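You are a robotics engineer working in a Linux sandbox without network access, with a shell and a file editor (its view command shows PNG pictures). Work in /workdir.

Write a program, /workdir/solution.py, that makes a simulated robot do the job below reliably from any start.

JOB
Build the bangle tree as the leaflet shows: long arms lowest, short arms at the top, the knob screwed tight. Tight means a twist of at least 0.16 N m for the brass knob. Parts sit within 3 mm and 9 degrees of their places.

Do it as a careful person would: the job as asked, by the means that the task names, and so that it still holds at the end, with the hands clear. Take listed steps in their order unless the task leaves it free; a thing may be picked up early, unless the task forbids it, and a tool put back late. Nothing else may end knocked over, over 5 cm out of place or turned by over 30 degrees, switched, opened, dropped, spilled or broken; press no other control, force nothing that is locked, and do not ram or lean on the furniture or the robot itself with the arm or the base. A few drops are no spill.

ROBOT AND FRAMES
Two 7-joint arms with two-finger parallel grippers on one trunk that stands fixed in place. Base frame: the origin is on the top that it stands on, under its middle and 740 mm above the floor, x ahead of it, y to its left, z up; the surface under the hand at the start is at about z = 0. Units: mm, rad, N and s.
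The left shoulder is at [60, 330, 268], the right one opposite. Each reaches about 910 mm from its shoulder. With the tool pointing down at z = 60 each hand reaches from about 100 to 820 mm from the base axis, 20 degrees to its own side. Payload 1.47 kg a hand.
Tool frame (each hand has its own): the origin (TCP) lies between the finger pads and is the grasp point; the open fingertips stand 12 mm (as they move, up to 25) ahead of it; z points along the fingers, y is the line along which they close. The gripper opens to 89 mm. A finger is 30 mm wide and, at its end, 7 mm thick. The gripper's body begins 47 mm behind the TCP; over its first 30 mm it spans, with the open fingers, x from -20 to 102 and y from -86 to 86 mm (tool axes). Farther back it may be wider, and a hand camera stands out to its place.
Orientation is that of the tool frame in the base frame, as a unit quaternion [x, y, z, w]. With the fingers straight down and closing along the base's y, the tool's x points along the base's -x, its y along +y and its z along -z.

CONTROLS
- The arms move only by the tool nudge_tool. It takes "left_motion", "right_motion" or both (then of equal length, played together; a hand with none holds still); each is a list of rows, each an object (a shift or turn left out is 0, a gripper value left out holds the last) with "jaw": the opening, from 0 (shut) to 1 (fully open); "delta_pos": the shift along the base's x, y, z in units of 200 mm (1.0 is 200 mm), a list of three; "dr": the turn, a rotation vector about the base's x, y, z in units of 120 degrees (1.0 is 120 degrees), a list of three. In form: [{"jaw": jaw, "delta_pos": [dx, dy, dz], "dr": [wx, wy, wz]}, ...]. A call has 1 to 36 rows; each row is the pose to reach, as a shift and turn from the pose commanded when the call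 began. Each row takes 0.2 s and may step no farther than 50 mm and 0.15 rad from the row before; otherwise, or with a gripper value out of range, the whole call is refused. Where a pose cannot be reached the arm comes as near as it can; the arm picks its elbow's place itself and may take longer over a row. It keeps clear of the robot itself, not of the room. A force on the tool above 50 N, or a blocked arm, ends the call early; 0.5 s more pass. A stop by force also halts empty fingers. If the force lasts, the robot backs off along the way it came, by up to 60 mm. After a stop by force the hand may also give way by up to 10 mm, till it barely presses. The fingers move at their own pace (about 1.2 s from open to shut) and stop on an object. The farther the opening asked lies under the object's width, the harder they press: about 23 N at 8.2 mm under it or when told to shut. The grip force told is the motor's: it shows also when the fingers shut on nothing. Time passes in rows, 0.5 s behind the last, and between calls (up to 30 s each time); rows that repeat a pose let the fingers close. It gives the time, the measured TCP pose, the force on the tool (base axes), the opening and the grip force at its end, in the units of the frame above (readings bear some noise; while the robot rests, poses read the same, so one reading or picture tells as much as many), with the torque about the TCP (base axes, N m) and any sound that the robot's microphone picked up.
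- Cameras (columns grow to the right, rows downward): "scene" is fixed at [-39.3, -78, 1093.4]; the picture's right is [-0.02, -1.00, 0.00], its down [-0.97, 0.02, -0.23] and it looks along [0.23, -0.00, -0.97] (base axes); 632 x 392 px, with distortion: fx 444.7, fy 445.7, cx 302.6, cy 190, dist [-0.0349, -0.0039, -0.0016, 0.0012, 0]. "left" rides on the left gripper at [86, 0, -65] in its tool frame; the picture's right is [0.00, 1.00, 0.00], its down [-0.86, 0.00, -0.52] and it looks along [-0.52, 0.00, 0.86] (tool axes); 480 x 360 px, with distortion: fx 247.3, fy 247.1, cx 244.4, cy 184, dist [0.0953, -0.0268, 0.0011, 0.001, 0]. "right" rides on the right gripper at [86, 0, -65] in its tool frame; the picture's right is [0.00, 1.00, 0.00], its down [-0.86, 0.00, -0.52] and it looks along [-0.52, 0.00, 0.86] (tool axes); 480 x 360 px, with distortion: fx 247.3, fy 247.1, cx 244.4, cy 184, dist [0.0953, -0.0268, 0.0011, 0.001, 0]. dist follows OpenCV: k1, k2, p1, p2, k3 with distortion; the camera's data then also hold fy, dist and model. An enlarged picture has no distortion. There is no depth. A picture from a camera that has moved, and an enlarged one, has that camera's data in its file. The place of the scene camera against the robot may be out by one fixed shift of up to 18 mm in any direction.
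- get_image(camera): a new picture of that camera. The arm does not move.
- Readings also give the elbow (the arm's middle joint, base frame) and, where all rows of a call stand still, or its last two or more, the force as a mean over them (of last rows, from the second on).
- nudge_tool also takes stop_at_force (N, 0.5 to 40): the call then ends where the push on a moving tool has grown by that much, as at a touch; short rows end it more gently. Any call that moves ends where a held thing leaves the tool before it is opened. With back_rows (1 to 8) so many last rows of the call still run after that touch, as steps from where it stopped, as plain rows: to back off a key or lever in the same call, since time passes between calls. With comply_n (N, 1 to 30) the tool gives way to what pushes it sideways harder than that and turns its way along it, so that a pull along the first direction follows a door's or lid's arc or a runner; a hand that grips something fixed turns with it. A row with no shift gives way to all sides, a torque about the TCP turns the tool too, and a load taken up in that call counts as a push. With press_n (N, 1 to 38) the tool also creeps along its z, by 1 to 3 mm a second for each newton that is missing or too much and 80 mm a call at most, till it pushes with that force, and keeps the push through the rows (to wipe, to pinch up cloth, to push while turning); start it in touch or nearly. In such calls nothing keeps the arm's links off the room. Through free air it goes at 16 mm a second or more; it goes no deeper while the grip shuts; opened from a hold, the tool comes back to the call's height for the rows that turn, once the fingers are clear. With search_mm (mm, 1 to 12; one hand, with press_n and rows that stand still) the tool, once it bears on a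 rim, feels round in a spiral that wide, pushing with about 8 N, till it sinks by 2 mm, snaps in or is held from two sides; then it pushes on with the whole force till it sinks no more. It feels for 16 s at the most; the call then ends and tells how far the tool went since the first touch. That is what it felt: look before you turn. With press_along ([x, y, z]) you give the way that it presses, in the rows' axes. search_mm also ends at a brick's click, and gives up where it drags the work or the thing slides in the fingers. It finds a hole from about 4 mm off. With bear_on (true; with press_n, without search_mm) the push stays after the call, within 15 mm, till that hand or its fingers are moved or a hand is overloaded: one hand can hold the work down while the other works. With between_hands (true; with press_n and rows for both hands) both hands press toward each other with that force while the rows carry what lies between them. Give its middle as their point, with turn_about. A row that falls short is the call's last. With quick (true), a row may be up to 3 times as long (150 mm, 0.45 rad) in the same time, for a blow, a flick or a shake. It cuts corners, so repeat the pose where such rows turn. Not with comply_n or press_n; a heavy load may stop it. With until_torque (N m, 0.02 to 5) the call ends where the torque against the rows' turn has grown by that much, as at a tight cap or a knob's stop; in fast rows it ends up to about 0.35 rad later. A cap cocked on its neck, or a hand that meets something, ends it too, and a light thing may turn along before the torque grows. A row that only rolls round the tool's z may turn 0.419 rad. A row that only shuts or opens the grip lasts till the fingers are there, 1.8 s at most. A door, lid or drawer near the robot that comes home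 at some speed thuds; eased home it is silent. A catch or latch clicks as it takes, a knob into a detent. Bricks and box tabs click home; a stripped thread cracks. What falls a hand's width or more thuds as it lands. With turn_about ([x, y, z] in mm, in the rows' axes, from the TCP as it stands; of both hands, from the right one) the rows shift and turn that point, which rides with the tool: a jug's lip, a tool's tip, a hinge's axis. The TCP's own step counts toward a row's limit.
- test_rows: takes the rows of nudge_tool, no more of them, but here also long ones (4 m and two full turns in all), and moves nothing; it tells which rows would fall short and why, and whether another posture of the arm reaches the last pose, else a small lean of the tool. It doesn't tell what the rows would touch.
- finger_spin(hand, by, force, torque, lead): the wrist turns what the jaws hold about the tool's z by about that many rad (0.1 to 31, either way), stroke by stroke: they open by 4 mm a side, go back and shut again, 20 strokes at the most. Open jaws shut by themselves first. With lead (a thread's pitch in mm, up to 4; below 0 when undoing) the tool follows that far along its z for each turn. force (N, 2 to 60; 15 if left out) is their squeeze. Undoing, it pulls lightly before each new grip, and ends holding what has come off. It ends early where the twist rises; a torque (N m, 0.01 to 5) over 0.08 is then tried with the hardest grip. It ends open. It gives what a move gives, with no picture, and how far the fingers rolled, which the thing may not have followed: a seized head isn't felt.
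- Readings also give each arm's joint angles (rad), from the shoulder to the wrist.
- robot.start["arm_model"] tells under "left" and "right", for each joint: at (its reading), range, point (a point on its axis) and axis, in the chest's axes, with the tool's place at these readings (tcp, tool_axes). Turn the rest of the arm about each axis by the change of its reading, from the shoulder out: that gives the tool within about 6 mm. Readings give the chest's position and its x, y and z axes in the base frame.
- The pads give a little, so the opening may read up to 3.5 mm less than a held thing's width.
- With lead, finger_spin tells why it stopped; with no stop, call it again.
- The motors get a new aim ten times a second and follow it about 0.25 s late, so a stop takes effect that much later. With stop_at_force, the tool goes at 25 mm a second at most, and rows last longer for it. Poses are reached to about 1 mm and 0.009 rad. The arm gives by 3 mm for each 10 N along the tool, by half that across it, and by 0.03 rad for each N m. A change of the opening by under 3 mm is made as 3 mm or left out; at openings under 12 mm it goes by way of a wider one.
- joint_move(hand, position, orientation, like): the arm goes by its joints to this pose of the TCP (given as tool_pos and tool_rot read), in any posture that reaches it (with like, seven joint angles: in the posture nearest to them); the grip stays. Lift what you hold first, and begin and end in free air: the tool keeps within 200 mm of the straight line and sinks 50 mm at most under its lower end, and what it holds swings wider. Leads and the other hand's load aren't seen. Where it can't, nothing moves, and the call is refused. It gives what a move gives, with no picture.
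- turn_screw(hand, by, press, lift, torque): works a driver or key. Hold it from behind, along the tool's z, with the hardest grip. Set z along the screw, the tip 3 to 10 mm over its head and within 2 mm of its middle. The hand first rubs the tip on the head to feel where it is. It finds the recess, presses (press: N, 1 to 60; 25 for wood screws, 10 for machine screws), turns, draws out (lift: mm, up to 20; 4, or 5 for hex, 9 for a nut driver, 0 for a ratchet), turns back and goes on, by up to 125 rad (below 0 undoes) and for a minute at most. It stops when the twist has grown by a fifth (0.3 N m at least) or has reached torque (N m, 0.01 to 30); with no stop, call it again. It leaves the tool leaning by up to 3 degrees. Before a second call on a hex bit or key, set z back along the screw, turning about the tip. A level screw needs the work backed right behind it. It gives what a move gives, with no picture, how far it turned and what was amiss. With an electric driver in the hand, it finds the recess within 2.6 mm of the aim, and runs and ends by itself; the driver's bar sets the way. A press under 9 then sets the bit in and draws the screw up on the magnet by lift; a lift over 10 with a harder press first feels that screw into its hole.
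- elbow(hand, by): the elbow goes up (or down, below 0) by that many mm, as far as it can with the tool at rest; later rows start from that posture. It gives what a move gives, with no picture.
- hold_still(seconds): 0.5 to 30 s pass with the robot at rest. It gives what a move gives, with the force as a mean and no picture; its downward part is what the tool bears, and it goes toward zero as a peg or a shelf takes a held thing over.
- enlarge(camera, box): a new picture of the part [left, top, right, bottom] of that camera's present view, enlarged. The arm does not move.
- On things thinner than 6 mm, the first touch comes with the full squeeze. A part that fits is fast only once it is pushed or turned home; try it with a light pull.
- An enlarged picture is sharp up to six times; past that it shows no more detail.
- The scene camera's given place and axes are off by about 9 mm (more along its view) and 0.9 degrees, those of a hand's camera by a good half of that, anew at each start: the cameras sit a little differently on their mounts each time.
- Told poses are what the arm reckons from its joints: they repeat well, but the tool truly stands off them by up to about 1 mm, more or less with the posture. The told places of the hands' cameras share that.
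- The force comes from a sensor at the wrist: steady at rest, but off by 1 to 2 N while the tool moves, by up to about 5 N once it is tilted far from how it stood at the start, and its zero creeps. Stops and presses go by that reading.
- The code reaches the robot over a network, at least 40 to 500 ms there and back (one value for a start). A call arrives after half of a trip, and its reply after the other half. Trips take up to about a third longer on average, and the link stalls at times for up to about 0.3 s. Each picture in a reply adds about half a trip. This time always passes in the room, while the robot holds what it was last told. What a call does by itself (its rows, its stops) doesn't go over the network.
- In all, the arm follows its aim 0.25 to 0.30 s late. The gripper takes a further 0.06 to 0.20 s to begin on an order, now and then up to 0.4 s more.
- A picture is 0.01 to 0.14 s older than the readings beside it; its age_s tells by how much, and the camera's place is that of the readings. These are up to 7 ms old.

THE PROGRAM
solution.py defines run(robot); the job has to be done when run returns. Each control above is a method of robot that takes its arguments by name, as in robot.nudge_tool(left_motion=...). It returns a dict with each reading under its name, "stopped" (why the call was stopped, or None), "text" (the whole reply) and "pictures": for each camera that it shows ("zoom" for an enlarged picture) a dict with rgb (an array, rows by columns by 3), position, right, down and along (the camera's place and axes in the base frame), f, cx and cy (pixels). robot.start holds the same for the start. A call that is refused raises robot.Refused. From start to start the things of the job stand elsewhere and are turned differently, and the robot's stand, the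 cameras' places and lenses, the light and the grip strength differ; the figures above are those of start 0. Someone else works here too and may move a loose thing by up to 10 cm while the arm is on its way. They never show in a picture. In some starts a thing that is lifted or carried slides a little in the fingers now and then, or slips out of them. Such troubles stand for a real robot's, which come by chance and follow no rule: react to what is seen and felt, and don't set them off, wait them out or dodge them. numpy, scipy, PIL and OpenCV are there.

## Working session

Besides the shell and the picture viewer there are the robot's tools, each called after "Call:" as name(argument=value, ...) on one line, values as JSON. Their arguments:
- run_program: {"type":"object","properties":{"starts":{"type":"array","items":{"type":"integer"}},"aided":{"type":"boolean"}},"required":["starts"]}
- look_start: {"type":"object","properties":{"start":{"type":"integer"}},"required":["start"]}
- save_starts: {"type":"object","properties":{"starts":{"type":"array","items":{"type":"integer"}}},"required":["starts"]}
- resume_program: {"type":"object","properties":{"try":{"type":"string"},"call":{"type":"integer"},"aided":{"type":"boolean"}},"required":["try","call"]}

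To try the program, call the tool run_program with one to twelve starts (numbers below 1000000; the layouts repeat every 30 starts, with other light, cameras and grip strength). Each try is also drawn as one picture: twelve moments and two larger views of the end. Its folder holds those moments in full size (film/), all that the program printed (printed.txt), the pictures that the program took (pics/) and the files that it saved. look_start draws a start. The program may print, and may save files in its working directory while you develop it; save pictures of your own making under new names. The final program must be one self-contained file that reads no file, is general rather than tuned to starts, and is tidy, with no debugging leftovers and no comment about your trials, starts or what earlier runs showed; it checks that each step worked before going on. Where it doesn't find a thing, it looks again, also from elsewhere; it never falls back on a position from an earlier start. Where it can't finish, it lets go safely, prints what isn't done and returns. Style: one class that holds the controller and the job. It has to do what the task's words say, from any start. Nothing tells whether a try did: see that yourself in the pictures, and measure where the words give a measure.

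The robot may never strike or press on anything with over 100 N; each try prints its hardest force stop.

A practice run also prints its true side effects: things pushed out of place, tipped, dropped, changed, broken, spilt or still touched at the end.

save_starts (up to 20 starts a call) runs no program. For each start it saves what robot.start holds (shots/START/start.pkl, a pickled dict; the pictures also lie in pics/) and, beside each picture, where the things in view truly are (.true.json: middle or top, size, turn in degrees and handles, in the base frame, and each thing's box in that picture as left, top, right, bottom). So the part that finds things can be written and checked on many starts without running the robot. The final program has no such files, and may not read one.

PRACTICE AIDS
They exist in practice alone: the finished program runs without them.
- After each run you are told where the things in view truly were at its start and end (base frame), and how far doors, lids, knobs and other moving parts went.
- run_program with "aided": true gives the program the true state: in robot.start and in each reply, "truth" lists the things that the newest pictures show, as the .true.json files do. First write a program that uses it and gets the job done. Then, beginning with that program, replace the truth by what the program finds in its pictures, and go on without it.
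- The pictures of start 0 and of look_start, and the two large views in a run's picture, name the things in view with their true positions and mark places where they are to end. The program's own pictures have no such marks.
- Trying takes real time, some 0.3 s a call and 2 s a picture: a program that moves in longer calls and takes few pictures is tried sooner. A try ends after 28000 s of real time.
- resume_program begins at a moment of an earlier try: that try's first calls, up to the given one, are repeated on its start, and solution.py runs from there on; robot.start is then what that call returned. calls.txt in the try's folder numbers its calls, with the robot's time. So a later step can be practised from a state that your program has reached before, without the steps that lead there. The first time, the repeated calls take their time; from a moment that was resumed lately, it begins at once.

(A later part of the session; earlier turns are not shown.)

```bash
cd /workdir && cat dev/src/c_fit.py dev/src/d_find.py
```

```text
# ------------------------------------------------------------------ measuring in pictures

def project(view, points):
    """Pixels of base-frame points, and their distance along the view."""
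    local = (points - view.frame[:3, 3]) @ view.frame[:3, :3]
    depth = np.maximum(local[..., 2], 1e-3)
    return local[..., :2] / depth[..., None] * view.f + view.centre, depth


def on_plane(view, pixels, height):
    """Where the rays through these pixels meet the level plane at that height."""
    flat = (np.asarray(pixels, float) - view.centre) / view.f
    rays = np.concatenate([flat, np.ones_like(flat[..., :1])], -1) @ view.frame[:3, :3].T
    eye = view.frame[:3, 3]
    return eye + rays * ((height - eye[2]) / np.minimum(rays[..., 2:], -1e-3))


def lookup(image, pixels):
    pixels = pixels.astype(np.float32)
    return cv2.remap(image, pixels[..., 0], pixels[..., 1], cv2.INTER_LINEAR, borderMode=cv2.BORDER_CONSTANT)


def edge_field(view, blur):
    """Per pixel the colour gradient in doubled-angle form, and its square; with the level of mere grain."""
    if blur not in view.fields:
        smooth = cv2.GaussianBlur(np.log(view.rgb.astype(np.float32) + 12), (0, 0), blur)
        gx, gy = (cv2.Sobel(smooth, -1, dx, 1 - dx, ksize=1) * blur / 2 for dx in (1, 0))
        xx, yy, xy = (gx * gx).sum(2), (gy * gy).sum(2), (gx * gy).sum(2)
        grain = min(5 * np.percentile(xx + yy, 40), 4e-4) + 4e-5
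        view.fields[blur] = np.dstack([xx - yy, 2 * xy, xx + yy]), grain
    return view.fields[blur]


def hidden(points, eye, bodies, margin):
    """Which points have one of the convex bodies, grown by margin, between them and the eye."""
    result = np.zeros(len(points), bool)
    for planes in bodies:
        outside = points @ planes[:, :3].T + planes[:, 3] - margin
        rate = (eye - points) @ planes[:, :3].T
        crossing = -outside / np.where(np.abs(rate) < 1e-9, 1e-9, rate)
        enter = np.where(rate < -1e-9, crossing, 0).max(1)
        leave = np.where(rate >= -1e-9, crossing, 1).min(1)
        result |= np.maximum(enter, 0) < np.minimum(leave, 1)
    return result


def visible_edges(view, model, frame, blockers=(), whole=False):
    """The model's edge points that the view shows (base frame), and their normals in the picture."""
    eye = carry(inv(frame), view.frame[:3, 3])
    points, tangents = [model.points], [model.tangents]
    for radius, low, high in model.tubes:
        if norm(eye[:2]) > radius + 1:
            heights = np.arange(low + model.spacing / 2, high, model.spacing)
            for side in (-1, 1):
                angle = np.arctan2(eye[1], eye[0]) + side * np.arccos(radius / norm(eye[:2]))
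                points.append(radius * np.array([np.cos(angle), np.sin(angle), 0]) + heights[:, None] * UP)
                tangents.append(np.tile(UP, (len(heights), 1)))
    points, tangents = np.vstack(points), np.vstack(tangents)
    grazing = eye - 0.1 * norm(eye) * UP
    keep = ~hidden(points, eye, model.bodies, -0.15) & ~hidden(points, grazing, model.bodies, -0.15)
    points, tangents = carry(frame, points[keep]), tangents[keep] @ frame[:3, :3].T
    pixels, depth = project(view, points)
    along = project(view, points + 0.1 * tangents)[0] - pixels
    length = norm(along, axis=1)
    keep = (length * depth > 0.035 * view.f) & (depth > 20)
    if not whole:
        keep &= ((pixels > 3) & (pixels < np.array(view.rgb.shape[1::-1]) - 4)).all(1)
        for bodies, place in [*view.blockers, *blockers]:
            back = inv(place)
            keep[keep] = ~hidden(carry(back, points[keep]), carry(back, view.frame[:3, 3]), bodies, 0.6)
    return points[keep], along[keep, ::-1] * (1, -1) / length[keep, None]


def doubled(normals):
    return np.c_[normals[:, 0] ** 2 - normals[:, 1] ** 2, 2 * normals[:, 0] * normals[:, 1]]


def search(view, model, frames, reach, blockers=()):
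    """The best of these poses, each also shifted along the table by up to `reach`, and its score."""
    pixel = max(project(view, frames[0][:3, 3])[1], 60) / view.f
    step = max(pixel, reach / 12)
    field, grain = edge_field(view, max(0.8, round(0.7 * step / pixel)))
    field = field[..., :2] / (field[..., 2:] + 2 * grain)
    ticks = np.arange(-int(reach / step), int(reach / step) + 1) * step
    shifts = np.array(list(product(ticks, ticks, [0.0])))
    best = (frames[0], -1.0)
    for frame in frames:
        points, normals = visible_edges(view, model, frame, blockers)
        if len(points) > 10:
            every = len(points) // 150 + 1
            seen = lookup(field, project(view, points[::every] + shifts[:, None])[0])
            scores = np.einsum("spc,pc->s", seen, doubled(normals[::every])) / (seen.shape[1] + 5)
            if scores.max() > best[1]:
                best = (shifted(frame, shifts[scores.argmax()]), scores.max())
    return best


def edge_offsets(view, points, normals, width):
    """For each point the offset in pixels to the likeliest edge along its normal, and a weight for it."""
    field, grain = edge_field(view, 0.8)
    ticks = np.arange(-np.ceil(2.5 * width) - 1, np.ceil(2.5 * width) + 1.5, 0.5)
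    seen = lookup(field, project(view, points)[0][:, None] + ticks[:, None] * normals[:, None])
    across = np.einsum("psc,pc->ps", seen[..., :2], doubled(normals))
    across = cv2.GaussianBlur(np.sqrt(np.maximum(across, 0)), (5, 1), 1.0)
    before, here, after = across[:, :-2], across[:, 1:-1], across[:, 2:]
    is_edge = (here > before) & (here >= after) & (here ** 2 > 0.5 * seen[:, 1:-1, 2])
    offsets = ticks[1:-1] + 0.25 * (after - before) / np.maximum(2 * here - before - after, 1e-9)
    weights = np.where(is_edge, here ** 2 / (here ** 2 + grain) * np.exp(-0.5 * (offsets / width) ** 2), 0)
    pick = np.arange(len(points)), (weights * here ** 0.3).argmax(1)
    return np.where(weights[pick] > 0, offsets[pick], 0), weights[pick]


def fit(views, model, frame, spread, blockers=(), width=1.5):
    """Lays the model's edges on those of the pictures, from up to about `width` mm off.

    `spread` gives the standard deviations (mm, rad; the model's axes) about the given pose. The result
    holds the pose, the number of edge points in sight and of those found, their ratio and the information matrix.
    """
    prior = frame
    stiffness = np.diag(1 / np.array(spread, float) ** 2)
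    for width in np.geomspace(width, 0.1, 9):
        information, pull, found = np.zeros((6, 6)), np.zeros(6), []
        for view in views:
            points, normals = visible_edges(view, model, frame, blockers)
            if len(points) < 6:
                continue
            pixels, depth = project(view, points)
            pixel = depth.mean() / view.f
            offsets, weights = edge_offsets(view, points, normals, max(width / pixel, 0.9))
            sight = np.c_[normals, -((pixels - view.centre) * normals).sum(1) / view.f] * (view.f / depth[:, None])
            sight = sight @ view.frame[:3, :3].T @ frame[:3, :3]
            slopes = np.c_[sight, np.cross(carry(inv(frame), points), sight)]
            scale = 0.15 / max(0.3, 0.07 / pixel, 0.3 * width / pixel) ** 2
            information += scale * (slopes.T * weights) @ slopes
            pull += scale * slopes.T @ (weights * offsets)
            found += list((weights > 0.2) & (np.abs(offsets) < max(1.0, 0.2 / pixel)))
        error = to_vector(inv(prior) @ frame)
        frame = frame @ from_vector(np.linalg.solve(information + stiffness, pull - stiffness @ error))
    return Record(frame=frame, sighted=len(found), count=sum(found), share=sum(found) / max(len(found), 1), information=information)


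# ------------------------------------------------------------------ finding things

def round_kind(model, colour, count, rings, turns, width, floor):
    return Record(shape=model, colour=colour, count=count, rings=rings, turns=turns, width=width, floor=floor, length=0, side=0)


def on_side(side):
    """The pose of an arm that is rolled onto the right (1) or left (-1) face of its head."""
    return pose(8 * UP, roll=90 * side) @ pose(-9 * UP)


def arm_kind(length, colour, side=0):
    model, width, floor = arm_shape(length, np.eye(4)), 8.0, 3.0
    if side:
        heel = pose((7 - length / 2, 0, 0))
        rest = heel @ pose(pitch=np.degrees(4 / (length - 7))) @ inv(heel) @ on_side(side)
        model, width, floor = arm_shape(length, rest, foot=0.3), 18.0, 1.5
    return Record(shape=model, colour=colour, count=4, rings=None, width=width, floor=floor, length=length, side=side)


# rings: the radii and the height of circles to look for; width and floor: where the fingers take it.
PARTS = {
    "foot": round_kind(foot_shape(), "white", 1, ((74.7,), 15.6), range(0, 90, 15), 8.9, 150.0),
    "dish": round_kind(dish_shape(), "white", 1, ((56.0,), 13.0), (0,), 32.0, 15.0),
    "spool": round_kind(spool_shape(), "white", 2, ((24.0, 7.0), 32.0), (0,), 48.0, 2.5),
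    "pale hub": round_kind(hub_shape(0), "wood", 2, ((29.0,), 11.0), range(0, 90, 9), 58.0, 2.5),
    "dark hub": round_kind(hub_shape(45), "dark", 1, ((29.0,), 11.0), range(0, 90, 9), 58.0, 2.5),
    "knob": round_kind(knob_shape(), "brass", 1, ((23.0,), 3.9), (0,), 29.5, 6.5),
    "long arm": arm_kind(103, "green"),
    "medium arm": arm_kind(84, "pink"),
    "short arm": arm_kind(65, "blue"),
}
# An arm that has fallen over is a kind of its own.
KINDS = {**PARTS, **{f"{kind} on its {word} side": arm_kind(about.length, about.colour, side)
                     for kind, about in PARTS.items() if about.length for word, side in (("left", -1), ("right", 1))}}
ON_TABLE = (20, 20, 3, 0.01, 0.01, 0.3)


def upright(kind):
    return kind.split(" on its ")[0]


def tints(view):
    """Per pixel log(red / green), log(blue / green) and log(green), each less that of the table top."""
    if "tints" not in view.fields:
        logs = np.log(cv2.GaussianBlur(view.rgb.astype(np.float32), (0, 0), 0.8) + 4)
        result = np.dstack([logs[..., 0] - logs[..., 1], logs[..., 2] - logs[..., 1], logs[..., 1]])
        places = np.argwhere(np.ones(result.shape[:2], bool))[::7]
        pixels, wood = result[places[:, 0], places[:, 1]], np.array([0.22, -0.32, 0])
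        near = np.where(on_plane(view, places[:, ::-1], 0)[:, 0] < 500, 1, 0.02)
        for width in (0.09, 0.07, 0.05, 0.04, 0.04):
            weights = near * np.exp(-0.5 * (norm(pixels[:, :2] - wood[:2], axis=1) / width) ** 2) + 1e-12
            wood = weights @ pixels / weights.sum()
        view.fields["tints"] = result - wood.astype(np.float32)
    return view.fields["tints"]


def colour_mask(view, colour):
    red, blue, light = np.moveaxis(tints(view), 2, 0)
    return {"green": (red < -0.22) & (blue < -0.2 - 1.1 * red) & (blue > -0.15),
            "blue": (red < -0.28) & (blue > 0.4),
            "pink": (red > -0.06) & (red < 0.22) & (blue > 0.17) & (light > -0.55),
            "white": (red < -0.08) & (red > -0.4) & (blue > 0.15) & (light > -0.3),
            "brass": (blue < -0.15) & (red > -0.2),
            "dark": (blue > 0.05) & (red > -0.15) & (light < -0.2),
            "wood": np.hypot(red, blue) < 0.15}[colour]


def outline(view, kind, frame):
    """The pixels that a part covers."""
    mask = np.zeros(view.rgb.shape[:2], np.uint8)
    for corners in KINDS[kind].shape.pieces:
        pixels = project(view, carry(frame, corners))[0].clip(-2000, 2000)
        cv2.fillConvexPoly(mask, cv2.convexHull(np.round(pixels * 8).astype(np.int32)), 1, shift=3)
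    return mask > 0


def ring_guesses(view, radii, height):
    """Places where circles of these radii show at that height."""
    scale, eye = 1.5, view.frame[:3, 3]
    rows, columns = view.rgb.shape[:2]
    span = on_plane(view, list(product((0, columns), (0, rows))), height)[:, :2].clip(eye[:2] - 550, eye[:2] + 550)
    xs, ys = (np.arange(low, high, scale) for low, high in zip(span.min(0), span.max(0)))
    grid = np.dstack([*np.meshgrid(xs, ys), np.full((len(ys), len(xs)), height)])
    pixels = project(view, grid)[0].astype(np.float32)
    flat = cv2.remap(view.rgb, pixels, None, cv2.INTER_LINEAR, borderMode=cv2.BORDER_REPLICATE)
    field, grain = edge_field(Record(rgb=flat, fields={}), 1.0)
    field = field[..., :2] / (field[..., 2:] + 4 * grain)
    half = int(radii[0] / scale) + 3
    x, y = np.meshgrid(*[np.arange(-half, half + 1) * scale] * 2)
    kernel = sum(np.exp(-0.5 * ((np.hypot(x, y) - radius) / 1.2) ** 2) / radius for radius in radii)
    angle = 2 * np.arctan2(y, x)
    scores = sum(cv2.filter2D(field[..., i], -1, kernel * part / kernel.sum(), borderType=cv2.BORDER_CONSTANT)
                 for i, part in enumerate((np.cos(angle), np.sin(angle))))
    peaks = (scores == cv2.dilate(scores, np.ones((21, 21)))) & (scores > 0.25)
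    return [pose((*place[:2], 0)) for place in grid[peaks][np.argsort(-scores[peaks])[:8]]]


def blob_guesses(view, colour, areas):
    """The middle and the long axis of each patch of that colour with an area (mm2) in that range."""
    count, labels = cv2.connectedComponents(colour_mask(view, colour).astype(np.uint8))
    guesses = []
    for label in np.flatnonzero(np.bincount(labels.ravel())[1:] > 25) + 1:
        points = on_plane(view, np.argwhere(labels == label)[:, ::-1], 12)
        if areas[0] < len(points) * (project(view, points.mean(0))[1] / view.f) ** 2 < areas[1]:
            middle, sides, angle = cv2.minAreaRect(points[:, :2].astype(np.float32))
            guesses.append(pose((*middle, 0), angle + 90 * (sides[1] > sides[0])))
    return guesses


def looks_right(view, kind, frame):
    """Whether the picture has the part's colour there, wood around it, and for a spool its dark bore."""
    inside = outline(view, kind, frame)
    if inside.sum() < 40 or colour_mask(view, KINDS[kind].colour)[inside].mean() < 0.3:
        return False
    around = (cv2.dilate(inside.astype(np.uint8), np.ones((15, 15))) > 0) & ~inside
    if (colour_mask(view, "wood") & (tints(view)[..., 2] > -0.7))[around].mean() < 0.4:
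        return False
    if kind != "spool":
        return True
    bore, face = (np.median(lookup(tints(view)[..., 2], project(view, carry(frame, ring(radius, 32)))[0][None]))
                  for radius in (3, 16))
    return bore < face - 0.15


def recognise(view, kind, guesses, reach):
    """The fit of a part that stands on the table near one of these poses, or None if it isn't plainly there."""
    model = KINDS[kind].shape
    frame, score = search(view, model, guesses, reach)
    if score < 0.45:
        return None
    result = fit([view], model, frame, ON_TABLE, width=2.5)
    share = result.count / max(len(visible_edges(view, model, result.frame, whole=True)[0]), 1)
    result.merit = score * share
    return result if share > 0.45 and looks_right(view, kind, result.frame) else None


def spot(view, kinds):
    """The parts of these kinds that a picture shows standing on the table."""
    found = []
    for kind in kinds:
        about = KINDS[kind]
        if about.rings:
            guesses, turns, reach = ring_guesses(view, *about.rings), about.turns, 12 if "hub" in kind else 3
        else:
            guesses = blob_guesses(view, about.colour, (5 * about.length, 40 * about.length))
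            turns, reach = [flip + turn for flip in (0, 180) for turn in range(-12, 13, 3)], 12
        for guess in guesses:
            inside = outline(view, kind, guess)
            if inside.sum() >= 40 and colour_mask(view, about.colour)[inside].mean() > 0.15:
                seen = recognise(view, kind, [guess @ pose(yaw=turn) for turn in turns], reach)
                found += [Record(kind=kind, frame=levelled(seen.frame), merit=seen.merit)] if seen else []
    return found


def levelled(frame):
    return pose((*frame[:2, 3], 0), heading(frame[:, 0]))


def merge(sightings):
    """One part for each cluster of sightings; of each kind the most convincing ones, as many as there are."""
    parts = []
    for seen in sorted(sightings, key=lambda seen: -seen.merit):
        same = [part for part in parts if norm(part.frame[:2, 3] - seen.frame[:2, 3]) < 25]
        if not same:
            parts.append(Record(**vars(seen)))
        elif same[0].kind == seen.kind:
            same[0].merit += 0.3 * seen.merit
    parts.sort(key=lambda part: -part.merit)
    return [part for kind in KINDS for part in [part for part in parts if part.kind == kind][:KINDS[kind].count]]


def adjoint(frame):
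    """Turns a small motion in the axes of `frame` into the same motion in the axes that it is given in."""
    turn = frame[:3, :3]
    return np.block([[turn, np.cross(frame[:3, 3], turn.T).T], [np.zeros((3, 3)), turn]])


def calibrate(views, parts):
    """For each hand the correction of its camera's told pose that makes the views agree on the parts."""
    hands = sorted({view.hand for view in views})
    spreads = np.r_[[8, 8, 8, 0.015, 0.015, 0.015] * len(hands), [0.3, 0.3, 0.3, 6e-4, 6e-4, 6e-4] * len(views),
                    [30, 30, 0.2, 0.002, 0.002, 0.5] * len(parts)]
    slot = np.eye(len(spreads)).reshape(-1, 6, len(spreads))
    slopes, errors = [], []
    for (i, view), (j, part) in product(enumerate(views, len(hands)), enumerate(parts, len(hands) + len(views))):
        seen = recognise(view, part.kind, [part.frame], 14)
        if seen:
            root = np.linalg.cholesky(seen.information + 1e-9 * np.eye(6)).T
            slopes.append(root @ (slot[j] - adjoint(inv(seen.frame) @ view.frame) @ (slot[hands.index(view.hand)] + slot[i])))
            errors.append(root @ to_vector(inv(part.frame) @ seen.frame))
    slopes, errors = np.reshape(slopes, (-1, 6, len(spreads))), np.reshape(errors, (-1, 6))
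    weights = np.ones(len(errors))
    for _ in range(8):
        weighted = slopes * weights[:, None, None]
        change = np.linalg.solve(np.tensordot(weighted, slopes, ((0, 1), (0, 1))) + np.diag(spreads ** -2.0),
                                 np.tensordot(errors, weighted))
        weights = 1 / (1 + ((slopes @ change - errors) ** 2).sum(1) / 6)
    return dict(zip(hands, map(from_vector, change.reshape(-1, 6))))
```

```bash
cd /workdir && cat dev/src/e_paths.py dev/src/f_room.py
```

```text
# ------------------------------------------------------------------ paths

BASES = {"left": np.array([60.0, 330.0]), "right": np.array([60.0, -330.0])}
SHOULDER_HEIGHT, ELBOW_HEIGHT, WRIST = 268.0, 550.0, (0.0, 0.0, -247.0)
CAMERA = pose((86.3, 0, -65.2)) @ pose(pitch=-31.1) @ pose(yaw=90)


def base_distance(places):
    """How far places on the table are from the nearer arm's base."""
    return np.min([norm(places - base, axis=-1) for base in BASES.values()], 0)


def tool_pose(place, yaw, lean=0.0):
    """Fingers down, the camera toward `yaw`, the gripper's body leaning toward the camera's side."""
    return pose(place, yaw, lean, 180)


def tool_yaw(tool):
    return heading(tool[:3, 1]) + 90


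def between(a, b, share):
    turn = Rotation.from_matrix(b[:3, :3] @ a[:3, :3].T).as_rotvec()
    result = from_vector(np.r_[0, 0, 0, turn * share]) @ a
    result[:3, 3] = a[:3, 3] + (b[:3, 3] - a[:3, 3]) * share
    return result


def gap(a, b):
    """The distance and the angle between two poses."""
    step = to_vector(inv(a) @ b)
    return norm(step[:3]), norm(step[3:])


def polar(base, tool):
    """Radius, bearing, height and the camera's direction against that bearing, about an arm's base."""
    offset = tool[:2, 3] - base
    return np.array([norm(offset), heading(offset), tool[2, 3], wrap(tool_yaw(tool) - heading(offset))])


def swing(base, a, b):
    """Poses from a to b that go round the arm's base and never turn the camera through the wrist's stop."""
    first, last = polar(base, a), polar(base, b)
    slants = [pose(yaw=-tool_yaw(tool)) @ shifted(tool, -tool[:3, 3]) for tool in (a, b)]
    count = int(max(abs(last - first) / (14, 800 / max(first[0], last[0]), np.inf, 7))) + 2
    poses = []
    for share in np.arange(1, count + 1) / count:
        radius, bearing, height, twist = first + (last - first) * share
        place = carry(pose((*base, height), bearing), (radius, 0, 0))
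        poses.append(pose(place, bearing + twist) @ between(*slants, share))
    return poses


def strain(hand, tool):
    """A rough measure of how awkward a pose is for an arm; 100 and more is out of the question."""
    wrist = carry(tool, WRIST) - (*BASES[hand], SHOULDER_HEIGHT)
    radius, bearing, _, twist = polar(BASES[hand], tool)
    twist = max(abs(twist), abs(wrap(tool_yaw(tool) - heading(wrist))))
    other = min(norm(carry(tool, point)[:2] - BASES[hand] * (1, -1)) for point in (WRIST, (0, 0, 0)))
    limits = ((norm(wrist[:2]), 320, 175), (radius, 240, 70), (norm(wrist), 560, 715), (twist, 40, 181),
              (abs(bearing), 75, 135), (other, 340, 200))
    shares = [max(0.0, (value - easy) / (limit - easy)) for value, easy, limit in limits]
    return sum(3 * share ** 2 + 100 * (share > 1) for share in shares)


def paced(poses, stride):
    """Poses for one row each along a path, easing in and out."""
    lengths = [max(far / stride, angle / 0.13, 1e-6) for far, angle in map(gap, poses[:-1], poses[1:])]
    marks = np.r_[0, np.cumsum(lengths)]
    count = int(np.ceil(marks[-1])) + (2 if marks[-1] > 0.3 else 0)
    speeds = np.minimum(np.minimum(np.arange(count), np.arange(count)[::-1]) + 1, 3)
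    places = np.interp(np.cumsum(speeds) / speeds.sum() * marks[-1], marks, np.arange(len(poses)))
    legs = np.minimum(places.astype(int), len(poses) - 2)
    return [between(poses[leg], poses[leg + 1], place - leg) for leg, place in zip(legs, places)]


def as_rows(start, poses):
    return [{"delta_pos": ((goal[:3, 3] - start[:3, 3]) / 200).tolist(),
             "dr": (Rotation.from_matrix(goal[:3, :3] @ start[:3, :3].T).as_rotvec() / np.radians(120)).tolist()}
            for goal in poses]


# ------------------------------------------------------------------ what stands in the way

CELL, ORIGIN, GRID = 2.0, np.array([-240.0, -1260.0]), (570, 1050)
MARGINS = (2, 4, 8, 14)


def cells(points):
    index = np.round((points[..., :2] - ORIGIN) / CELL).astype(int).clip(0, np.array(GRID) - 1)
    return index[..., 0], index[..., 1]


def disc(radius):
    x, y = np.mgrid[-radius:radius + 1, -radius:radius + 1]
    return (np.hypot(x, y) <= radius + 0.3).astype(np.uint8)


def stamp(bodies):
    """A map of heights under convex bodies given by their corners."""
    heights = np.zeros(GRID, np.float32)
    for corners in sorted(bodies, key=lambda corners: corners[:, 2].max()):
        pixels = np.round((corners[:, 1::-1] - ORIGIN[::-1]) / CELL * 8).astype(np.int32)
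        cv2.fillConvexPoly(heights, cv2.convexHull(pixels), float(corners[:, 2].max()), shift=3)
    return heights


def large_patches(mask, area):
    _, labels, sizes, _ = cv2.connectedComponentsWithStats(mask.astype(np.uint8), connectivity=4)
    return np.isin(labels, 1 + np.flatnonzero(sizes[1:, cv2.CC_STAT_AREA] > area))


def bare_table(view, parts):
    """The pixels that show the table top, or parts of the job on it."""
    wood = colour_mask(view, "wood") & (edge_field(view, 0.8)[0][..., 2] < 0.005)
    known = cv2.dilate(np.any([outline(view, part.kind, part.frame) for part in parts], 0).astype(np.uint8), disc(6))
    return large_patches(cv2.morphologyEx(wood | known, cv2.MORPH_OPEN, disc(2)), 2500)


def map_room(views, parts):
    """Heights of what is no part of the job, and where the table is bare.

    Boards lean back; the rest stands upright, and is boxed in by groups since some of it has the table's colour.
    """
    grid = np.dstack([*np.indices(GRID) * CELL + ORIGIN[:, None, None], np.zeros(GRID)])
    bare, seen = np.zeros(GRID, bool), np.zeros(GRID, bool)
    for view in views:
        pixels = project(view, grid)[0]
        bare |= lookup(bare_table(view, parts).astype(np.float32), pixels) > 0.9
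        seen |= lookup(np.ones(view.rgb.shape[:2], np.float32), pixels) > 0.9
    top = np.argwhere(large_patches(bare, 15000))
    table = cv2.fillConvexPoly(np.zeros(GRID, np.uint8), cv2.convexHull(top[:, ::-1].astype(np.int32)), 1)
    table = cv2.erode(table, disc(6)) > 0
    ahead = np.maximum.accumulate(table, 0) & (grid[..., 0] > 470)
    covered = (seen & ~bare & (table | ahead) & (grid[..., 0] > 160)).astype(np.uint8)
    covered = cv2.morphologyEx(covered, cv2.MORPH_OPEN, disc(6))
    boards = cv2.dilate(cv2.morphologyEx(covered, cv2.MORPH_OPEN, disc(30)), disc(14)) * covered * ahead
    rise = 2.0 * CELL * np.cumsum(np.maximum.accumulate(boards, 0), 0)
    groups = cv2.connectedComponents(cv2.dilate(covered * (rise == 0), disc(14)))[1] * covered * (rise == 0)
    for group in np.unique(groups)[1:]:
        rows, columns = np.nonzero(groups == group)
        covered[rows.min():rows.max() + 1, columns.min():columns.max() + 1] = 1
    heights = np.where(rise > 0, np.minimum(rise + 10, 300), 100 * covered)
    return heights.astype(np.float32), table & bare


def tip_lead(opening):
    """How far the fingertips stand ahead of the grasp point."""
    return np.interp(opening, (0, 8, 27, 58, 89), (24.0, 24.2, 23.8, 20.5, 11.6))


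def finger_bodies(opening):
    """The two fingers as convex bodies in the tool frame: pad, backing and linkage."""
    inner, tip = opening / 2, tip_lead(opening)
    knee_y, knee_z = (np.interp(opening, (8, 27, 58, 89), values) for values in ((56, 64, 76, 87), (-38, -43, -54, -69)))
    finger = [box((-15.5, 15.5), (inner, inner + 7), (tip - 41, tip)),
              box((-8, 8), (inner + 7, inner + 13.5), (tip - 45, tip - 10)),
              box((-16, 16), (inner + 1, inner + 18), (tip - 37, -47)),
              np.r_[box((-8, 8), (inner + 12,), (tip - 36,)), box((-8, 8), (40, knee_y), (knee_z + 3, knee_z - 15))]]
    return finger + [corners * (1, -1, 1) for corners in finger]


HAND_BODIES = [
    np.r_[box((-26, 26), (-50, 50), (-47,)), box((-37, 37), (-53, 53), (-150,))],
    box((-58, -30), (-25, 25), (-120, -82)),
    np.r_[box((35,), (-6, 6), (-128, -119)), box((82,), (-6, 6), (-97, -86))],
    np.array([(x, y, z) for y in (-14, 14) for x, z in ((75, -77), (98, -65), (110, -86), (92, -98))], float),
    drum(48, -290, -150),
]
HALF_BALL = np.vstack([ring(56 * np.sin(angle), -56 * np.cos(angle), int(36 * np.sin(angle)) + 1) for angle in np.arange(9) / 5.1])


def skin(bodies, spacing):
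    """Points all over the surface of convex bodies."""
    points = []
    for corners in bodies:
        for a, b, c in corners[ConvexHull(corners).simplices]:
            count = int(max(norm(a - b), norm(b - c), norm(c - a)) / spacing) + 2
            u, v = np.tril_indices(count + 1)
            points.append(a + np.outer(u, b - a) / count + np.outer(v, c - b) / count)
    points = np.vstack(points)
    return points[np.unique(np.round(points / spacing * 1.3), axis=0, return_index=True)[1]]


@lru_cache(None)
def tool_skin(opening):
    return np.r_[skin(finger_bodies(opening), 4), skin(HAND_BODIES, 7)]


def forearm_skin(hand, tool):
    """Points on the underside of the forearm's end, which stands off the tool's axis on the side of the elbow."""
    wrist = carry(tool, WRIST)
    back = np.r_[BASES[hand], ELBOW_HEIGHT] - wrist
    turn = heading(back @ tool[:3, :3])
    centres = [carry(tool @ pose(WRIST, turn + more), (76, 0, 0)) for more in (0, -30, 30)]
    centres += [centres[0] + length * back / norm(back) for length in (70, 140)]
    return np.vstack([HALF_BALL + centre for centre in centres])


@lru_cache(None)
def part_skin(kind):
    return skin(KINDS[kind].shape.pieces, 5)


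def grown(heights):
    """The map of heights grown by each of the margins."""
    maps = [cv2.dilate(heights, disc(round(margin / CELL))) for margin in MARGINS]
    return [np.where(heights > 0, heights + margin, 0) for heights, margin in zip(maps, MARGINS)]


def clearance(maps, points):
    """The widest of the margins that the points keep from everything, or 0."""
    index, kept = cells(points), 0
    for margin, heights in zip(MARGINS, maps):
        if (points[:, 2] < heights[index]).any():
            break
        kept = margin
    return kept


def arch(path, skin_at, heights):
    """The path raised, in one rise and one fall, so that the points that move with the tool pass over the heights."""
    needed = []
    for tool in path:
        placed = skin_at(tool)
        needed.append(tool[2, 3] + max(0, (np.maximum(heights[cells(placed)], MARGINS[-1]) - placed[:, 2]).max()))
    needed = np.array(needed)
    needed = np.maximum(needed, np.maximum(np.r_[needed[1:], 0], np.r_[0, needed[:-1]]))
    levels = np.minimum(np.maximum.accumulate(needed), np.maximum.accumulate(needed[::-1])[::-1])
    return [shifted(tool, (level - tool[2, 3]) * UP) for tool, level in zip(path, levels)]
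```

```bash
cd /workdir && sed -n 1,440p dev/src/g_job.py
```

```text
# ------------------------------------------------------------------ the job

POST_TOP, TREE_RADIUS, SLOT_RADIUS, SLOT_DEPTH, THREAD_DEPTH = 196.0, 122.0, 11.4, 18.0, 7.0
FULL_OPENING, GRASP_ROOM, RELEASE_ROOM = 89.0, 14.0, 9.0
KNOB_TORQUE = 0.23
# Where the hands survey the table from: radius, bearing, height and twist about the arm's base, and lean.
STATIONS = {"left": [(400, 10, 380, -60, -25), (420, -25, 380, 40, -25),
                     *[(440, -50, 330, twist, 0) for twist in (110, 0, -110)], (380, -66, 380, -20, -25)],
            "right": [(340, -90, 360, 90, -10), (380, -75, 380, 0, -25), (400, -40, 380, 70, -25), (400, 0, 380, -60, -25),
                      *[(380, 35, 330, twist, 0) for twist in (-110, 0, 110)], (340, 60, 380, 10, -25)]}
ROBOT = [drum(22, 0, 1100), drum(58, 0, 16),
         *[body + (*base, 0) for base in BASES.values() for body in (drum(63, 0, 10), drum(53, 0, 330))]]
# Costs for choosing among moves: by the margin kept from obstacles, and for a stop on the table on the way.
CROWDING = dict(zip((0, *MARGINS), (100, 6, 2.5, 0.8, 0)))
DETOUR = 2.0
# Where a part that sticks on its way into its seat is tried next: shifts along and across the fingers' faces.
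PROBES = (((0, 0), (0.9, 0), (-0.9, 0)), ((1.8, 0), (-1.8, 0), (0, 0)), ((0, 0.9), (0, -0.9)))


def slots(kind):
    """The four poses of an arm in the axes of its hub."""
    return [pose(yaw=yaw) @ pose((SLOT_RADIUS + KINDS[kind].length / 2, 0, 22 - SLOT_DEPTH)) for yaw in range(0, 360, 90)]


def tier(hub, arm, height, turn):
    seat = pose((0, 0, height), turn)
    return [(hub, seat), *[(arm, seat @ slot) for slot in slots(arm)]]


# The steps of the leaflet: each part with its pose in the foot's axes.
TREE = [("dish", pose(16 * UP)), *tier("pale hub", "long arm", 56, 0),
        ("spool", pose(78 * UP)), *tier("dark hub", "medium arm", 110, 45),
        ("spool", pose(132 * UP)), *tier("pale hub", "short arm", 164, 0), ("knob", pose(186 * UP))]


def pieces(kind, frame):
    return [carry(frame, piece) for piece in KINDS[kind].shape.pieces]


def righting_grasp(about, lean=12, tilt=12):
    """A fallen arm is pinched by the upper wing of its head, and the hand leans back till the arm nearly stands."""
    tip = (3.6 - about.length / 2, -6.5 * about.side, 12.5)
    tool = tool_pose(tip, -90 * about.side, lean) @ pose(-tip_lead(7) * UP)
    edge = pose((0, -8 * about.side, 0))
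    holding = edge @ pose(roll=tilt * about.side) @ inv(edge) @ inv(on_side(about.side)) @ tool
    return Record(taking=tool[None], holding=holding[None], costs=np.zeros((1, 1)), width=7.2)


@lru_cache(None)
def grasps(kind, purpose):
    """Poses of the tool in the part's axes, as it takes the part and as it holds it, with costs for being less than ideal.

    The purpose is to "fit" the part to the tree, to "move" it on the table or to "right" it.
    An arm is taken close to its head for the slot, since a longer lever would turn it between the fingers.
    Just to move it, fingers rolled to one side will do: it rolls with them as they shut.
    """
    about = KINDS[kind]
    if purpose == "right":
        return righting_grasp(about)
    places, yaws, leans, rolls = {0: 0}, range(0, 360, 15), (0, 15, 24, 32, 40, -20), (0,)
    if about.length and purpose == "fit":
        places, yaws, leans = {36: 0, 42: 0.6, 48: 1.2}, (0, 180), (0, 12, 24, -15, -30)
    elif about.side:
        places, yaws, leans = {18: 1, 33: 0}, (0, 180), (0, 15, 30, -15, -30)
    elif about.length:
        places, yaws, leans = {18: 2, 36: 0.2, 48: 0, about.length - 12: 1}, (0, 180), (0, 15, 30, 42, -15, -30)
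        rolls = (0, -18, 18, -32, 32)
    elif kind == "foot":
        yaws = range(0, 360, 90)
    elif kind == "knob" and purpose == "fit":
        leans = (0,)
    fingers, taking, holding, costs = np.vstack(finger_bodies(about.width + GRASP_ROOM)), [], [], []
    for place, yaw, lean, roll in product(places, yaws, leans, rolls):
        tool = pose((place - about.length / 2, 0, 0), roll=roll) @ tool_pose((0, 0, 0), yaw, lean) @ pose(-tip_lead(about.width) * UP)
        tips = fingers + (tip_lead(about.width) - tip_lead(about.width + GRASP_ROOM)) * UP
        tool = shifted(tool, (about.floor - carry(tool, tips)[:, 2].min()) * UP)
        taking.append(tool)
        holding.append(pose(17 * UP, roll=-roll) @ shifted(tool, -17 * UP))
        costs.append([places[place] + abs(lean) / 30 + abs(roll) / 5])
    return Record(taking=np.array(taking), holding=np.array(holding), costs=np.array(costs), width=about.width)


class TreeBuilder:
    """Drives the robot through the leaflet. A step that goes wrong raises RuntimeError and is tried again."""

    def __init__(self, robot):
        self.robot, self.reply = robot, robot.start
        self.lenses = {hand: robot.start["pictures"][hand] for hand in BASES}
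        self.mounts = {hand: np.eye(4) for hand in BASES}
        self.offsets = {hand: np.eye(4) for hand in BASES}
        self.hand, self.aims, self.shunned, self.planned = "right", {}, [], []
        self.foot, self.load, self.loose, self.built = None, None, [], []
        self.room, self.table, self.reserved, self.site_ready = stamp(ROBOT), None, stamp([]), False
        self.tight, self.tries = False, 0

    # -------------------------------------------------------------- moving

    def call(self, control, **arguments):
        try:
            self.reply = getattr(self.robot, control)(**arguments)
        except self.robot.Refused as refusal:
            raise RuntimeError(f"{control} was refused: {refusal}") from refusal

    def tool(self):
        """The working tool's pose, in agreement with the told pose of its camera."""
        result = pose(self.reply[self.hand + "_tool_pos"])
        result[:3, :3] = Rotation.from_quat(self.reply[self.hand + "_tool_rot"]).as_matrix()
        return result @ self.offsets[self.hand]

    def aim(self):
        return self.aims.get(self.hand, self.tool())

    def force(self):
        return np.array(self.reply[self.hand + "_contact_force"])

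    def opening(self):
        return self.reply[self.hand + "_opening"]

    def set_jaws(self, opening):
        self.call("nudge_tool", **{self.hand + "_motion": [{"jaw": min(opening / FULL_OPENING, 1.0)}]})

    def reaches(self, poses):
        """Whether the working arm can go through these poses."""
        return "fall short" not in self.robot.test_rows(**{self.hand + "_motion": as_rows(self.aim(), poses)})["text"]

    def shun(self, tool, cost=100):
        """Makes a pose of the working hand costly at any height, by default out of the question."""
        self.shunned.append((self.hand, tool, cost))

    def play(self, poses, **options):
        """Takes the tool through the poses, one a row. True if nothing stopped it.

        Rows count from the commanded pose, which the joints follow only roughly. So it is kept track of as
        a running mean of the poses reached.
        """
        for first in range(0, len(poses), 36):
            rows = poses[first:first + 36]
            if not self.reaches(rows):
                self.shun(poses[-1])
                raise RuntimeError(f"the {self.hand} hand would fall short")
            self.call("nudge_tool", **{self.hand + "_motion": as_rows(self.aim(), rows)}, **options)
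            strayed = self.reply["stopped"] or gap(rows[-1], self.tool())[0] > 5
            self.aims[self.hand] = between(rows[-1], self.tool(), 1.0 if strayed else 0.5)
            if strayed:
                return False
        return True

    def follow(self, *legs):
        """Takes the tool along paths through free air, slowing down between them."""
        poses = [self.aim()]
        for leg in legs:
            poses += paced([poses[-1], *leg], 40)
        if not self.play(poses[1:]):
            raise RuntimeError(f"the {self.hand} hand didn't get there: {self.reply['stopped'] or 'it fell short'}")

    def rise(self, distance):
        if distance > 1:
            self.follow([shifted(self.aim(), distance * UP)])

    def lower(self, goal, force, stride):
        """Goes straight to the goal, feeling for a touch. True if there was none."""
        start = self.aim()
        count = int(gap(start, goal)[0] / stride) + 1
        return self.play([between(start, goal, (i + 1) / count) for i in range(count)], stop_at_force=force)

    def skin_at(self, tool):
        """The surface of the working hand, its load and its forearm, with the tool at that pose."""
        points = tool_skin(round(self.opening()))
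        if self.load:
            points = np.r_[points, carry(self.load.grip, part_skin(self.load.kind))]
        return np.r_[carry(tool, points), forearm_skin(self.hand, tool)]

    def travel(self, goal):
        """Goes to the goal over everything; near the camera's pole the hand turns only ahead of it."""
        start = self.aim()
        for heights, *detours in product(self.obstacles()[::-1], (0, 130), (0, 130)):
            stops = [start, shifted(start, (detours[0], 0, 0)), shifted(goal, (detours[1], 0, 0)), goal]
            legs = [swing(BASES[self.hand], a, b) for a, b in zip(stops, stops[1:]) if a is stops[1] or gap(a, b)[0] > 1]
            path = arch([start, *sum(legs, [])], self.skin_at, heights)
            if max(tool[2, 3] for tool in path) < 600:
                return self.follow(path[:1], path[1:], [goal])
        self.shun(goal)
        raise RuntimeError("there is no way past the camera's pole")

    def in_reach(self, stops):
        """Whether the working arm can swing through these poses."""
        path = [self.aim()]
        for stop in stops:
            path += swing(BASES[self.hand], path[-1], stop)[::-12][::-1]
        return self.reaches(path[1:37])

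    def station(self, radius, bearing, height, twist, lean=0.0):
        return tool_pose(carry(pose((*BASES[self.hand], height), bearing), (radius, 0, 0)), bearing + twist, lean)

    def climb(self, height):
        """Goes up to that height: straight if the arm can, else toward the middle of its reach."""
        for share in (0, 0.3, 0.7, 1):
            with suppress(RuntimeError):
                if self.aim()[2, 3] < height - 10:
                    raised = shifted(self.aim(), (height - self.aim()[2, 3]) * UP)
                    self.travel(between(raised, self.station(380, 0, height, 0), share))
                return
        raise RuntimeError(f"the {self.hand} hand can't rise")

    def park(self):
        """Takes the working arm to its own side, elbow up."""
        goal = self.station(330, -95 if self.hand == "right" else 95, 400, 0)
        if gap(self.tool(), goal)[0] > 10:
            self.climb(400)
            self.call("joint_move", hand=self.hand, position=goal[:3, 3].tolist(),
                      orientation=Rotation.from_matrix(goal[:3, :3]).as_quat().tolist(), like=[-1.66, -0.05, 0, 1.8, 0, 1.4, 0])
            self.aims[self.hand] = goal @ self.offsets[self.hand]

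    def use(self, hand):
        if hand != self.hand:
            self.park()
            self.hand = hand

    # -------------------------------------------------------------- what is where

    def placed(self, part):
        """The pose of a part in its seat on the tree."""
        return self.foot.frame @ part.seat

    def top_tier(self):
        """The newest hub and its arms, if there is one."""
        hubs = [step for step, part in enumerate(self.built) if "hub" in part.kind]
        return self.built[hubs[-1]:][:5] if hubs else []

    def hub(self):
        return self.top_tier()[0]

    def forget(self, part):
        self.loose = [other for other in self.loose if other is not part]

    def missing(self):
        known = [upright(part.kind) for part in (self.foot, self.load, *self.loose, *self.built) if part]
        return [kind for kind in PARTS if known.count(kind) < PARTS[kind].count]

    def heights(self, without=None):
        standing = [pieces(part.kind, part.frame) for part in (self.foot, *self.loose) if part and part is not without]
        standing += [pieces(part.kind, self.placed(part)) for part in self.built]
        return np.maximum(self.room, stamp(sum(standing, [])))

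    def obstacles(self, without=None):
        return grown(self.heights(without))

    def tree_blockers(self, without=None):
        """The bodies of the tree, which hide what is behind them."""
        parts = [(part.kind, self.placed(part)) for part in self.built if part is not without]
        return [(KINDS[kind].shape.bodies, frame) for kind, frame in [("foot", self.foot.frame), *parts]]

    def foot_model(self, with_top=False):
        """The edges of the foot and its post, hidden in places by the parts on it; if asked, with those of the top tier."""
        model = Record(**vars(KINDS["foot"].shape))
        model.bodies = model.bodies + [faces(piece) for part in self.built for piece in pieces(part.kind, part.seat)]
        for part in self.top_tier() if with_top else []:
            model.points = np.r_[model.points, carry(part.seat, KINDS[part.kind].shape.points)]
            model.tangents = np.r_[model.tangents, KINDS[part.kind].shape.tangents @ part.seat[:3, :3].T]
        return model

    # -------------------------------------------------------------- looking

    def look(self, corners=None):
        """A picture from the working hand, enlarged round these points if any are given."""
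        self.call("hold_still", seconds=0.5)
        lens = self.lenses[self.hand]
        size = np.array(lens["rgb"].shape[1::-1], float)
        middle, half = size / 2, size / 2
        if corners is not None:
            camera = Record(frame=self.tool() @ CAMERA @ self.mounts[self.hand], f=lens["f"], centre=(lens["cx"], lens["cy"]))
            pixels = project(camera, corners)[0].clip(0, size)
            half = half * np.clip(max((np.ptp(pixels, axis=0) + 30) / size), 1 / 6, 1)
            middle = np.clip((pixels.min(0) + pixels.max(0)) / 2, half, size - half)
        picture = self.robot.enlarge(camera=self.hand, box=np.r_[middle - half, middle + half].tolist())["pictures"]["zoom"]
        told = pose(picture["position"])
        told[:3, :3] = Rotation.from_matrix(np.c_[picture["right"], picture["down"], picture["along"]]).as_matrix()
        drift = inv(self.tool()) @ told @ inv(CAMERA)
        self.aims[self.hand], self.offsets[self.hand] = self.aim() @ drift, self.offsets[self.hand] @ drift
        fingers = [faces(body) for body in finger_bodies(self.opening())]
        return Record(rgb=picture["rgb"], f=picture["f"], centre=np.array([picture["cx"], picture["cy"]]), hand=self.hand,
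                      frame=told @ self.mounts[self.hand], fields={}, blockers=[(fingers, self.tool())])

    def load_blockers(self):
        return [(KINDS[self.load.kind].shape.bodies, self.tool() @ self.load.grip)]

    def look_down_on(self, place, distance, slant=0.0, across=None):
        """Points the camera at a place, at about that slant and best across the given direction."""
        maps, options = self.obstacles(), []
        for yaw, lean in product(range(0, 360, 20), (-31, -18, -5, 8)):
            tool = tool_pose((0, 0, 0), yaw, lean)
            tool = shifted(tool, place - carry(tool @ CAMERA, distance * UP))
            cost = self.effort(self.hand, tool) + abs(lean + 31 - slant) / 12 + gap(self.tool(), tool)[1] / 3
            cost += 0 if across is None else 4 * (tool[:3, 1] @ np.cross(across, UP)) ** 4
            options.append((cost + CROWDING[clearance(maps, self.skin_at(tool))], tool))
        for cost, tool in sorted(options, key=lambda option: option[0])[:8]:
            if cost < 100 and self.in_reach([tool]):
                self.travel(tool)
                return True
        return False

    def station_views(self, more_twist=0):
        for hand in sorted(BASES, key=lambda hand: hand != self.hand):
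            self.use(hand)
            self.set_jaws(14)
            for radius, bearing, height, twist, lean in STATIONS[hand]:
                with suppress(RuntimeError):
                    self.travel(self.station(radius, bearing, height, twist - more_twist * np.sign(twist or 1), lean))
                    yield self.look()

    def views_around(self, place):
        """Pictures from above a place, turned so that the fingers hide different parts, then from all over the table."""
        for distance, turn in ((340, 0), (340, 90), (460, 45)):
            if self.look_down_on(place * (1, 1, 0), distance, across=pose(yaw=turn)[:3, 0]):
                yield self.look()
        yield from self.station_views(60)
        yield from self.station_views()

    def survey(self):
        """Finds the parts and the obstacles, and how the cameras sit on the hands."""
        self.use("left")
        views = list(self.station_views())
        parts = merge([seen for view in views for seen in spot(view, PARTS)])
        if not any(part.kind == "foot" for part in parts):
            views += self.station_views(60)
            parts = merge([seen for view in views for seen in spot(view, PARTS)])
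        if not any(part.kind == "foot" for part in parts):
            raise RuntimeError("the foot is nowhere to be seen")
        for _ in range(3):
            for hand, correction in calibrate(views, parts).items():
                self.mounts[hand] = self.mounts[hand] @ correction
                for view in views:
                    view.frame = view.frame @ correction if view.hand == hand else view.frame
        for part in parts:
            sightings = [recognise(view, part.kind, [part.frame], 14) for view in views]
            part.frame = levelled(max(filter(None, sightings), key=lambda seen: seen.merit, default=part).frame)
        self.foot, *self.loose = parts
        for view in views:
            self.take_stock(view, self.missing())
        room, self.table = map_room(views, [self.foot, *self.loose])
        self.room = np.maximum(self.room, room)
        self.measure_foot()

    def take_stock(self, view, kinds):
        """Notes the loose parts of these kinds in a picture; one in a new place replaces a near one that is gone."""
        view.blockers += self.tree_blockers()
        for seen in merge(spot(view, [kind for kind in KINDS if upright(kind) in kinds and kind != "foot"])):
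            alike = [part for part in self.loose if upright(part.kind) == upright(seen.kind) and gap(part.frame, seen.frame)[0] < 120]
            alike.sort(key=lambda part: gap(part.frame, seen.frame)[0])
            if alike and gap(alike[0].frame, seen.frame)[0] < 16:
                self.forget(alike[0])
            elif any(gap(part.frame, seen.frame)[0] < 16 for part in self.loose):
                continue
            elif upright(seen.kind) not in self.missing():
                self.forget(next((part for part in alike if not recognise(view, part.kind, [part.frame], 6)), None))
            if upright(seen.kind) in self.missing():
                self.loose.append(seen)

    def find_parts(self, place):
        """Looks at what lies round a place, and farther off while a part is missing."""
        for count, view in enumerate(self.views_around(place)):
            self.take_stock(view, self.missing() if count else PARTS)
            if not self.missing():
                return
        self.tries += 3

    def find_foot(self):
        """Makes sure of where the foot stands, and looks for it if it is gone."""
        foot, model = self.foot, self.foot_model()
        for view in self.views_around(foot.frame[:3, 3]):
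            turned = [guess @ pose(yaw=heading(foot.frame[:, 0])) for guess in ring_guesses(view, *KINDS["foot"].rings)]
            for guess in [foot.frame, *turned]:
                frame, score = search(view, model, [guess], 8)
                seen = fit([view], model, frame, ON_TABLE, width=2.5)
                if score > 0.4 and seen.share > 0.55 and seen.count > 60:
                    moved, foot.frame = gap(foot.frame, seen.frame)[0], levelled(seen.frame)
                    self.site_ready &= moved < 20
                    return self.measure_foot()
        raise RuntimeError("the foot is nowhere to be seen")

    def measure_foot(self):
        """Measures the foot from above, and its turn by the top tier or else by the square of the post."""
        foot, model = self.foot, self.foot_model(with_top=True)
        self.use(min(BASES, key=lambda hand: norm(foot.frame[:2, 3] - BASES[hand]) - 150 * (hand == self.hand)))
        if not self.look_down_on(carry(foot.frame, 130 * UP), 230):
            raise RuntimeError("no pose gives a view of the foot")
        view = self.look(carry(foot.frame, np.r_[drum(95, 0, 20), drum(80, 60, 140)]))
        frame, _ = search(view, self.foot_model(), [foot.frame], 12)
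        close = self.look(carry(frame, drum(8, 170, POST_TOP)))
        frame, _ = search(view if self.top_tier() else close, model, [frame @ pose(yaw=turn) for turn in range(-44, 45, 2)], 2)
        seen = fit([view, close], model, frame, (5, 5, 0.1, 0.001, 0.001, 0.1))
        if seen.share < 0.45:
            raise RuntimeError("the foot isn't where it was")
        foot.frame = levelled(seen.frame)

    def check_tree(self):
        """Makes sure, past the held part, that the tree hasn't been moved."""
        model, view = self.foot_model(with_top=True), self.look(carry(self.foot.frame, drum(75, 0, 130)))
        seen = fit([view], model, self.foot.frame, (2, 2, 1, 0.002, 0.002, 0.02), self.load_blockers(), width=2.5)
        if seen.share < 0.4 and seen.sighted > 100:
            raise RuntimeError("the tree isn't where it was")

    def measure(self, part):
        """Measures a part on the table from where the hand is. True if it lies about as it was thought to."""
        about = KINDS[part.kind]
        model = self.foot_model() if part is self.foot else about.shape
        view = self.look(carry(part.frame, model.corners * (1.2, 1.2, 1)))
        view.blockers += [] if part is self.foot else self.tree_blockers()
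        turns = (0, 180, -4, 176, 4, 184) if about.length else about.turns if "hub" in part.kind else (0,)
        frame, _ = search(view, model, [levelled(part.frame) @ pose(yaw=turn) for turn in turns], 6)
        seen = fit([view], model, frame, (5, 5, 1, 0.001, 0.001, 0.1))
        if seen.share < 0.6:
            self.forget(part)
            raise RuntimeError(f"the {part.kind} isn't where it was")
        turn = heading((inv(part.frame) @ seen.frame)[:, 0])
        turn = turn if about.length else wrap(turn, 90) * ("hub" in part.kind)
        before, part.frame = part.frame, pose(seen.frame[:3, 3], heading(part.frame[:, 0]) + turn)
        return gap(before, part.frame)[0] < 4 and abs(turn) < 6

    def measure_load(self, *corners):
        """Measures how the held part sits in the fingers, unless the post hides it, in a picture that also shows these corners."""
        part, about = self.load, KINDS[self.load.kind]
        view = self.look(np.vstack([carry(self.tool() @ part.grip, about.shape.corners), *corners]))
        held = self.tool() @ part.grip
        spread = (0.08, 0.5, 1.5, 0.001, 0.03, 0.001) if about.length else (1, 1, 1, 0.01, 0.01, 0.05)
        spread = (0.3, 0.3, 1, 0.001, 0.001, 0.05) if part.kind == "knob" else spread
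        seen = fit([view], about.shape, held, spread, self.tree_blockers(), width=2)
        if seen.share < (0.35 if about.length else 0.48) and seen.sighted > 25:
            raise RuntimeError(f"the {part.kind} has shifted in the fingers")
        if not about.length and "hub" not in part.kind:
            seen.frame = seen.frame @ pose(yaw=-heading((inv(held) @ seen.frame)[:, 0]))
        part.grip = inv(self.tool()) @ seen.frame
        view.blockers += self.load_blockers()
        return view

    def sight(self, height):
        """Looks at the held part and its seat from both sides, at that height. Returns the tool's pose at the seat."""
        part, maps, views = self.load, self.obstacles(), []
        if KINDS[part.kind].length or part.kind == "knob":
            model, target, blockers = KINDS[self.hub().kind].shape, self.placed(self.hub()), self.tree_blockers(self.hub())
```

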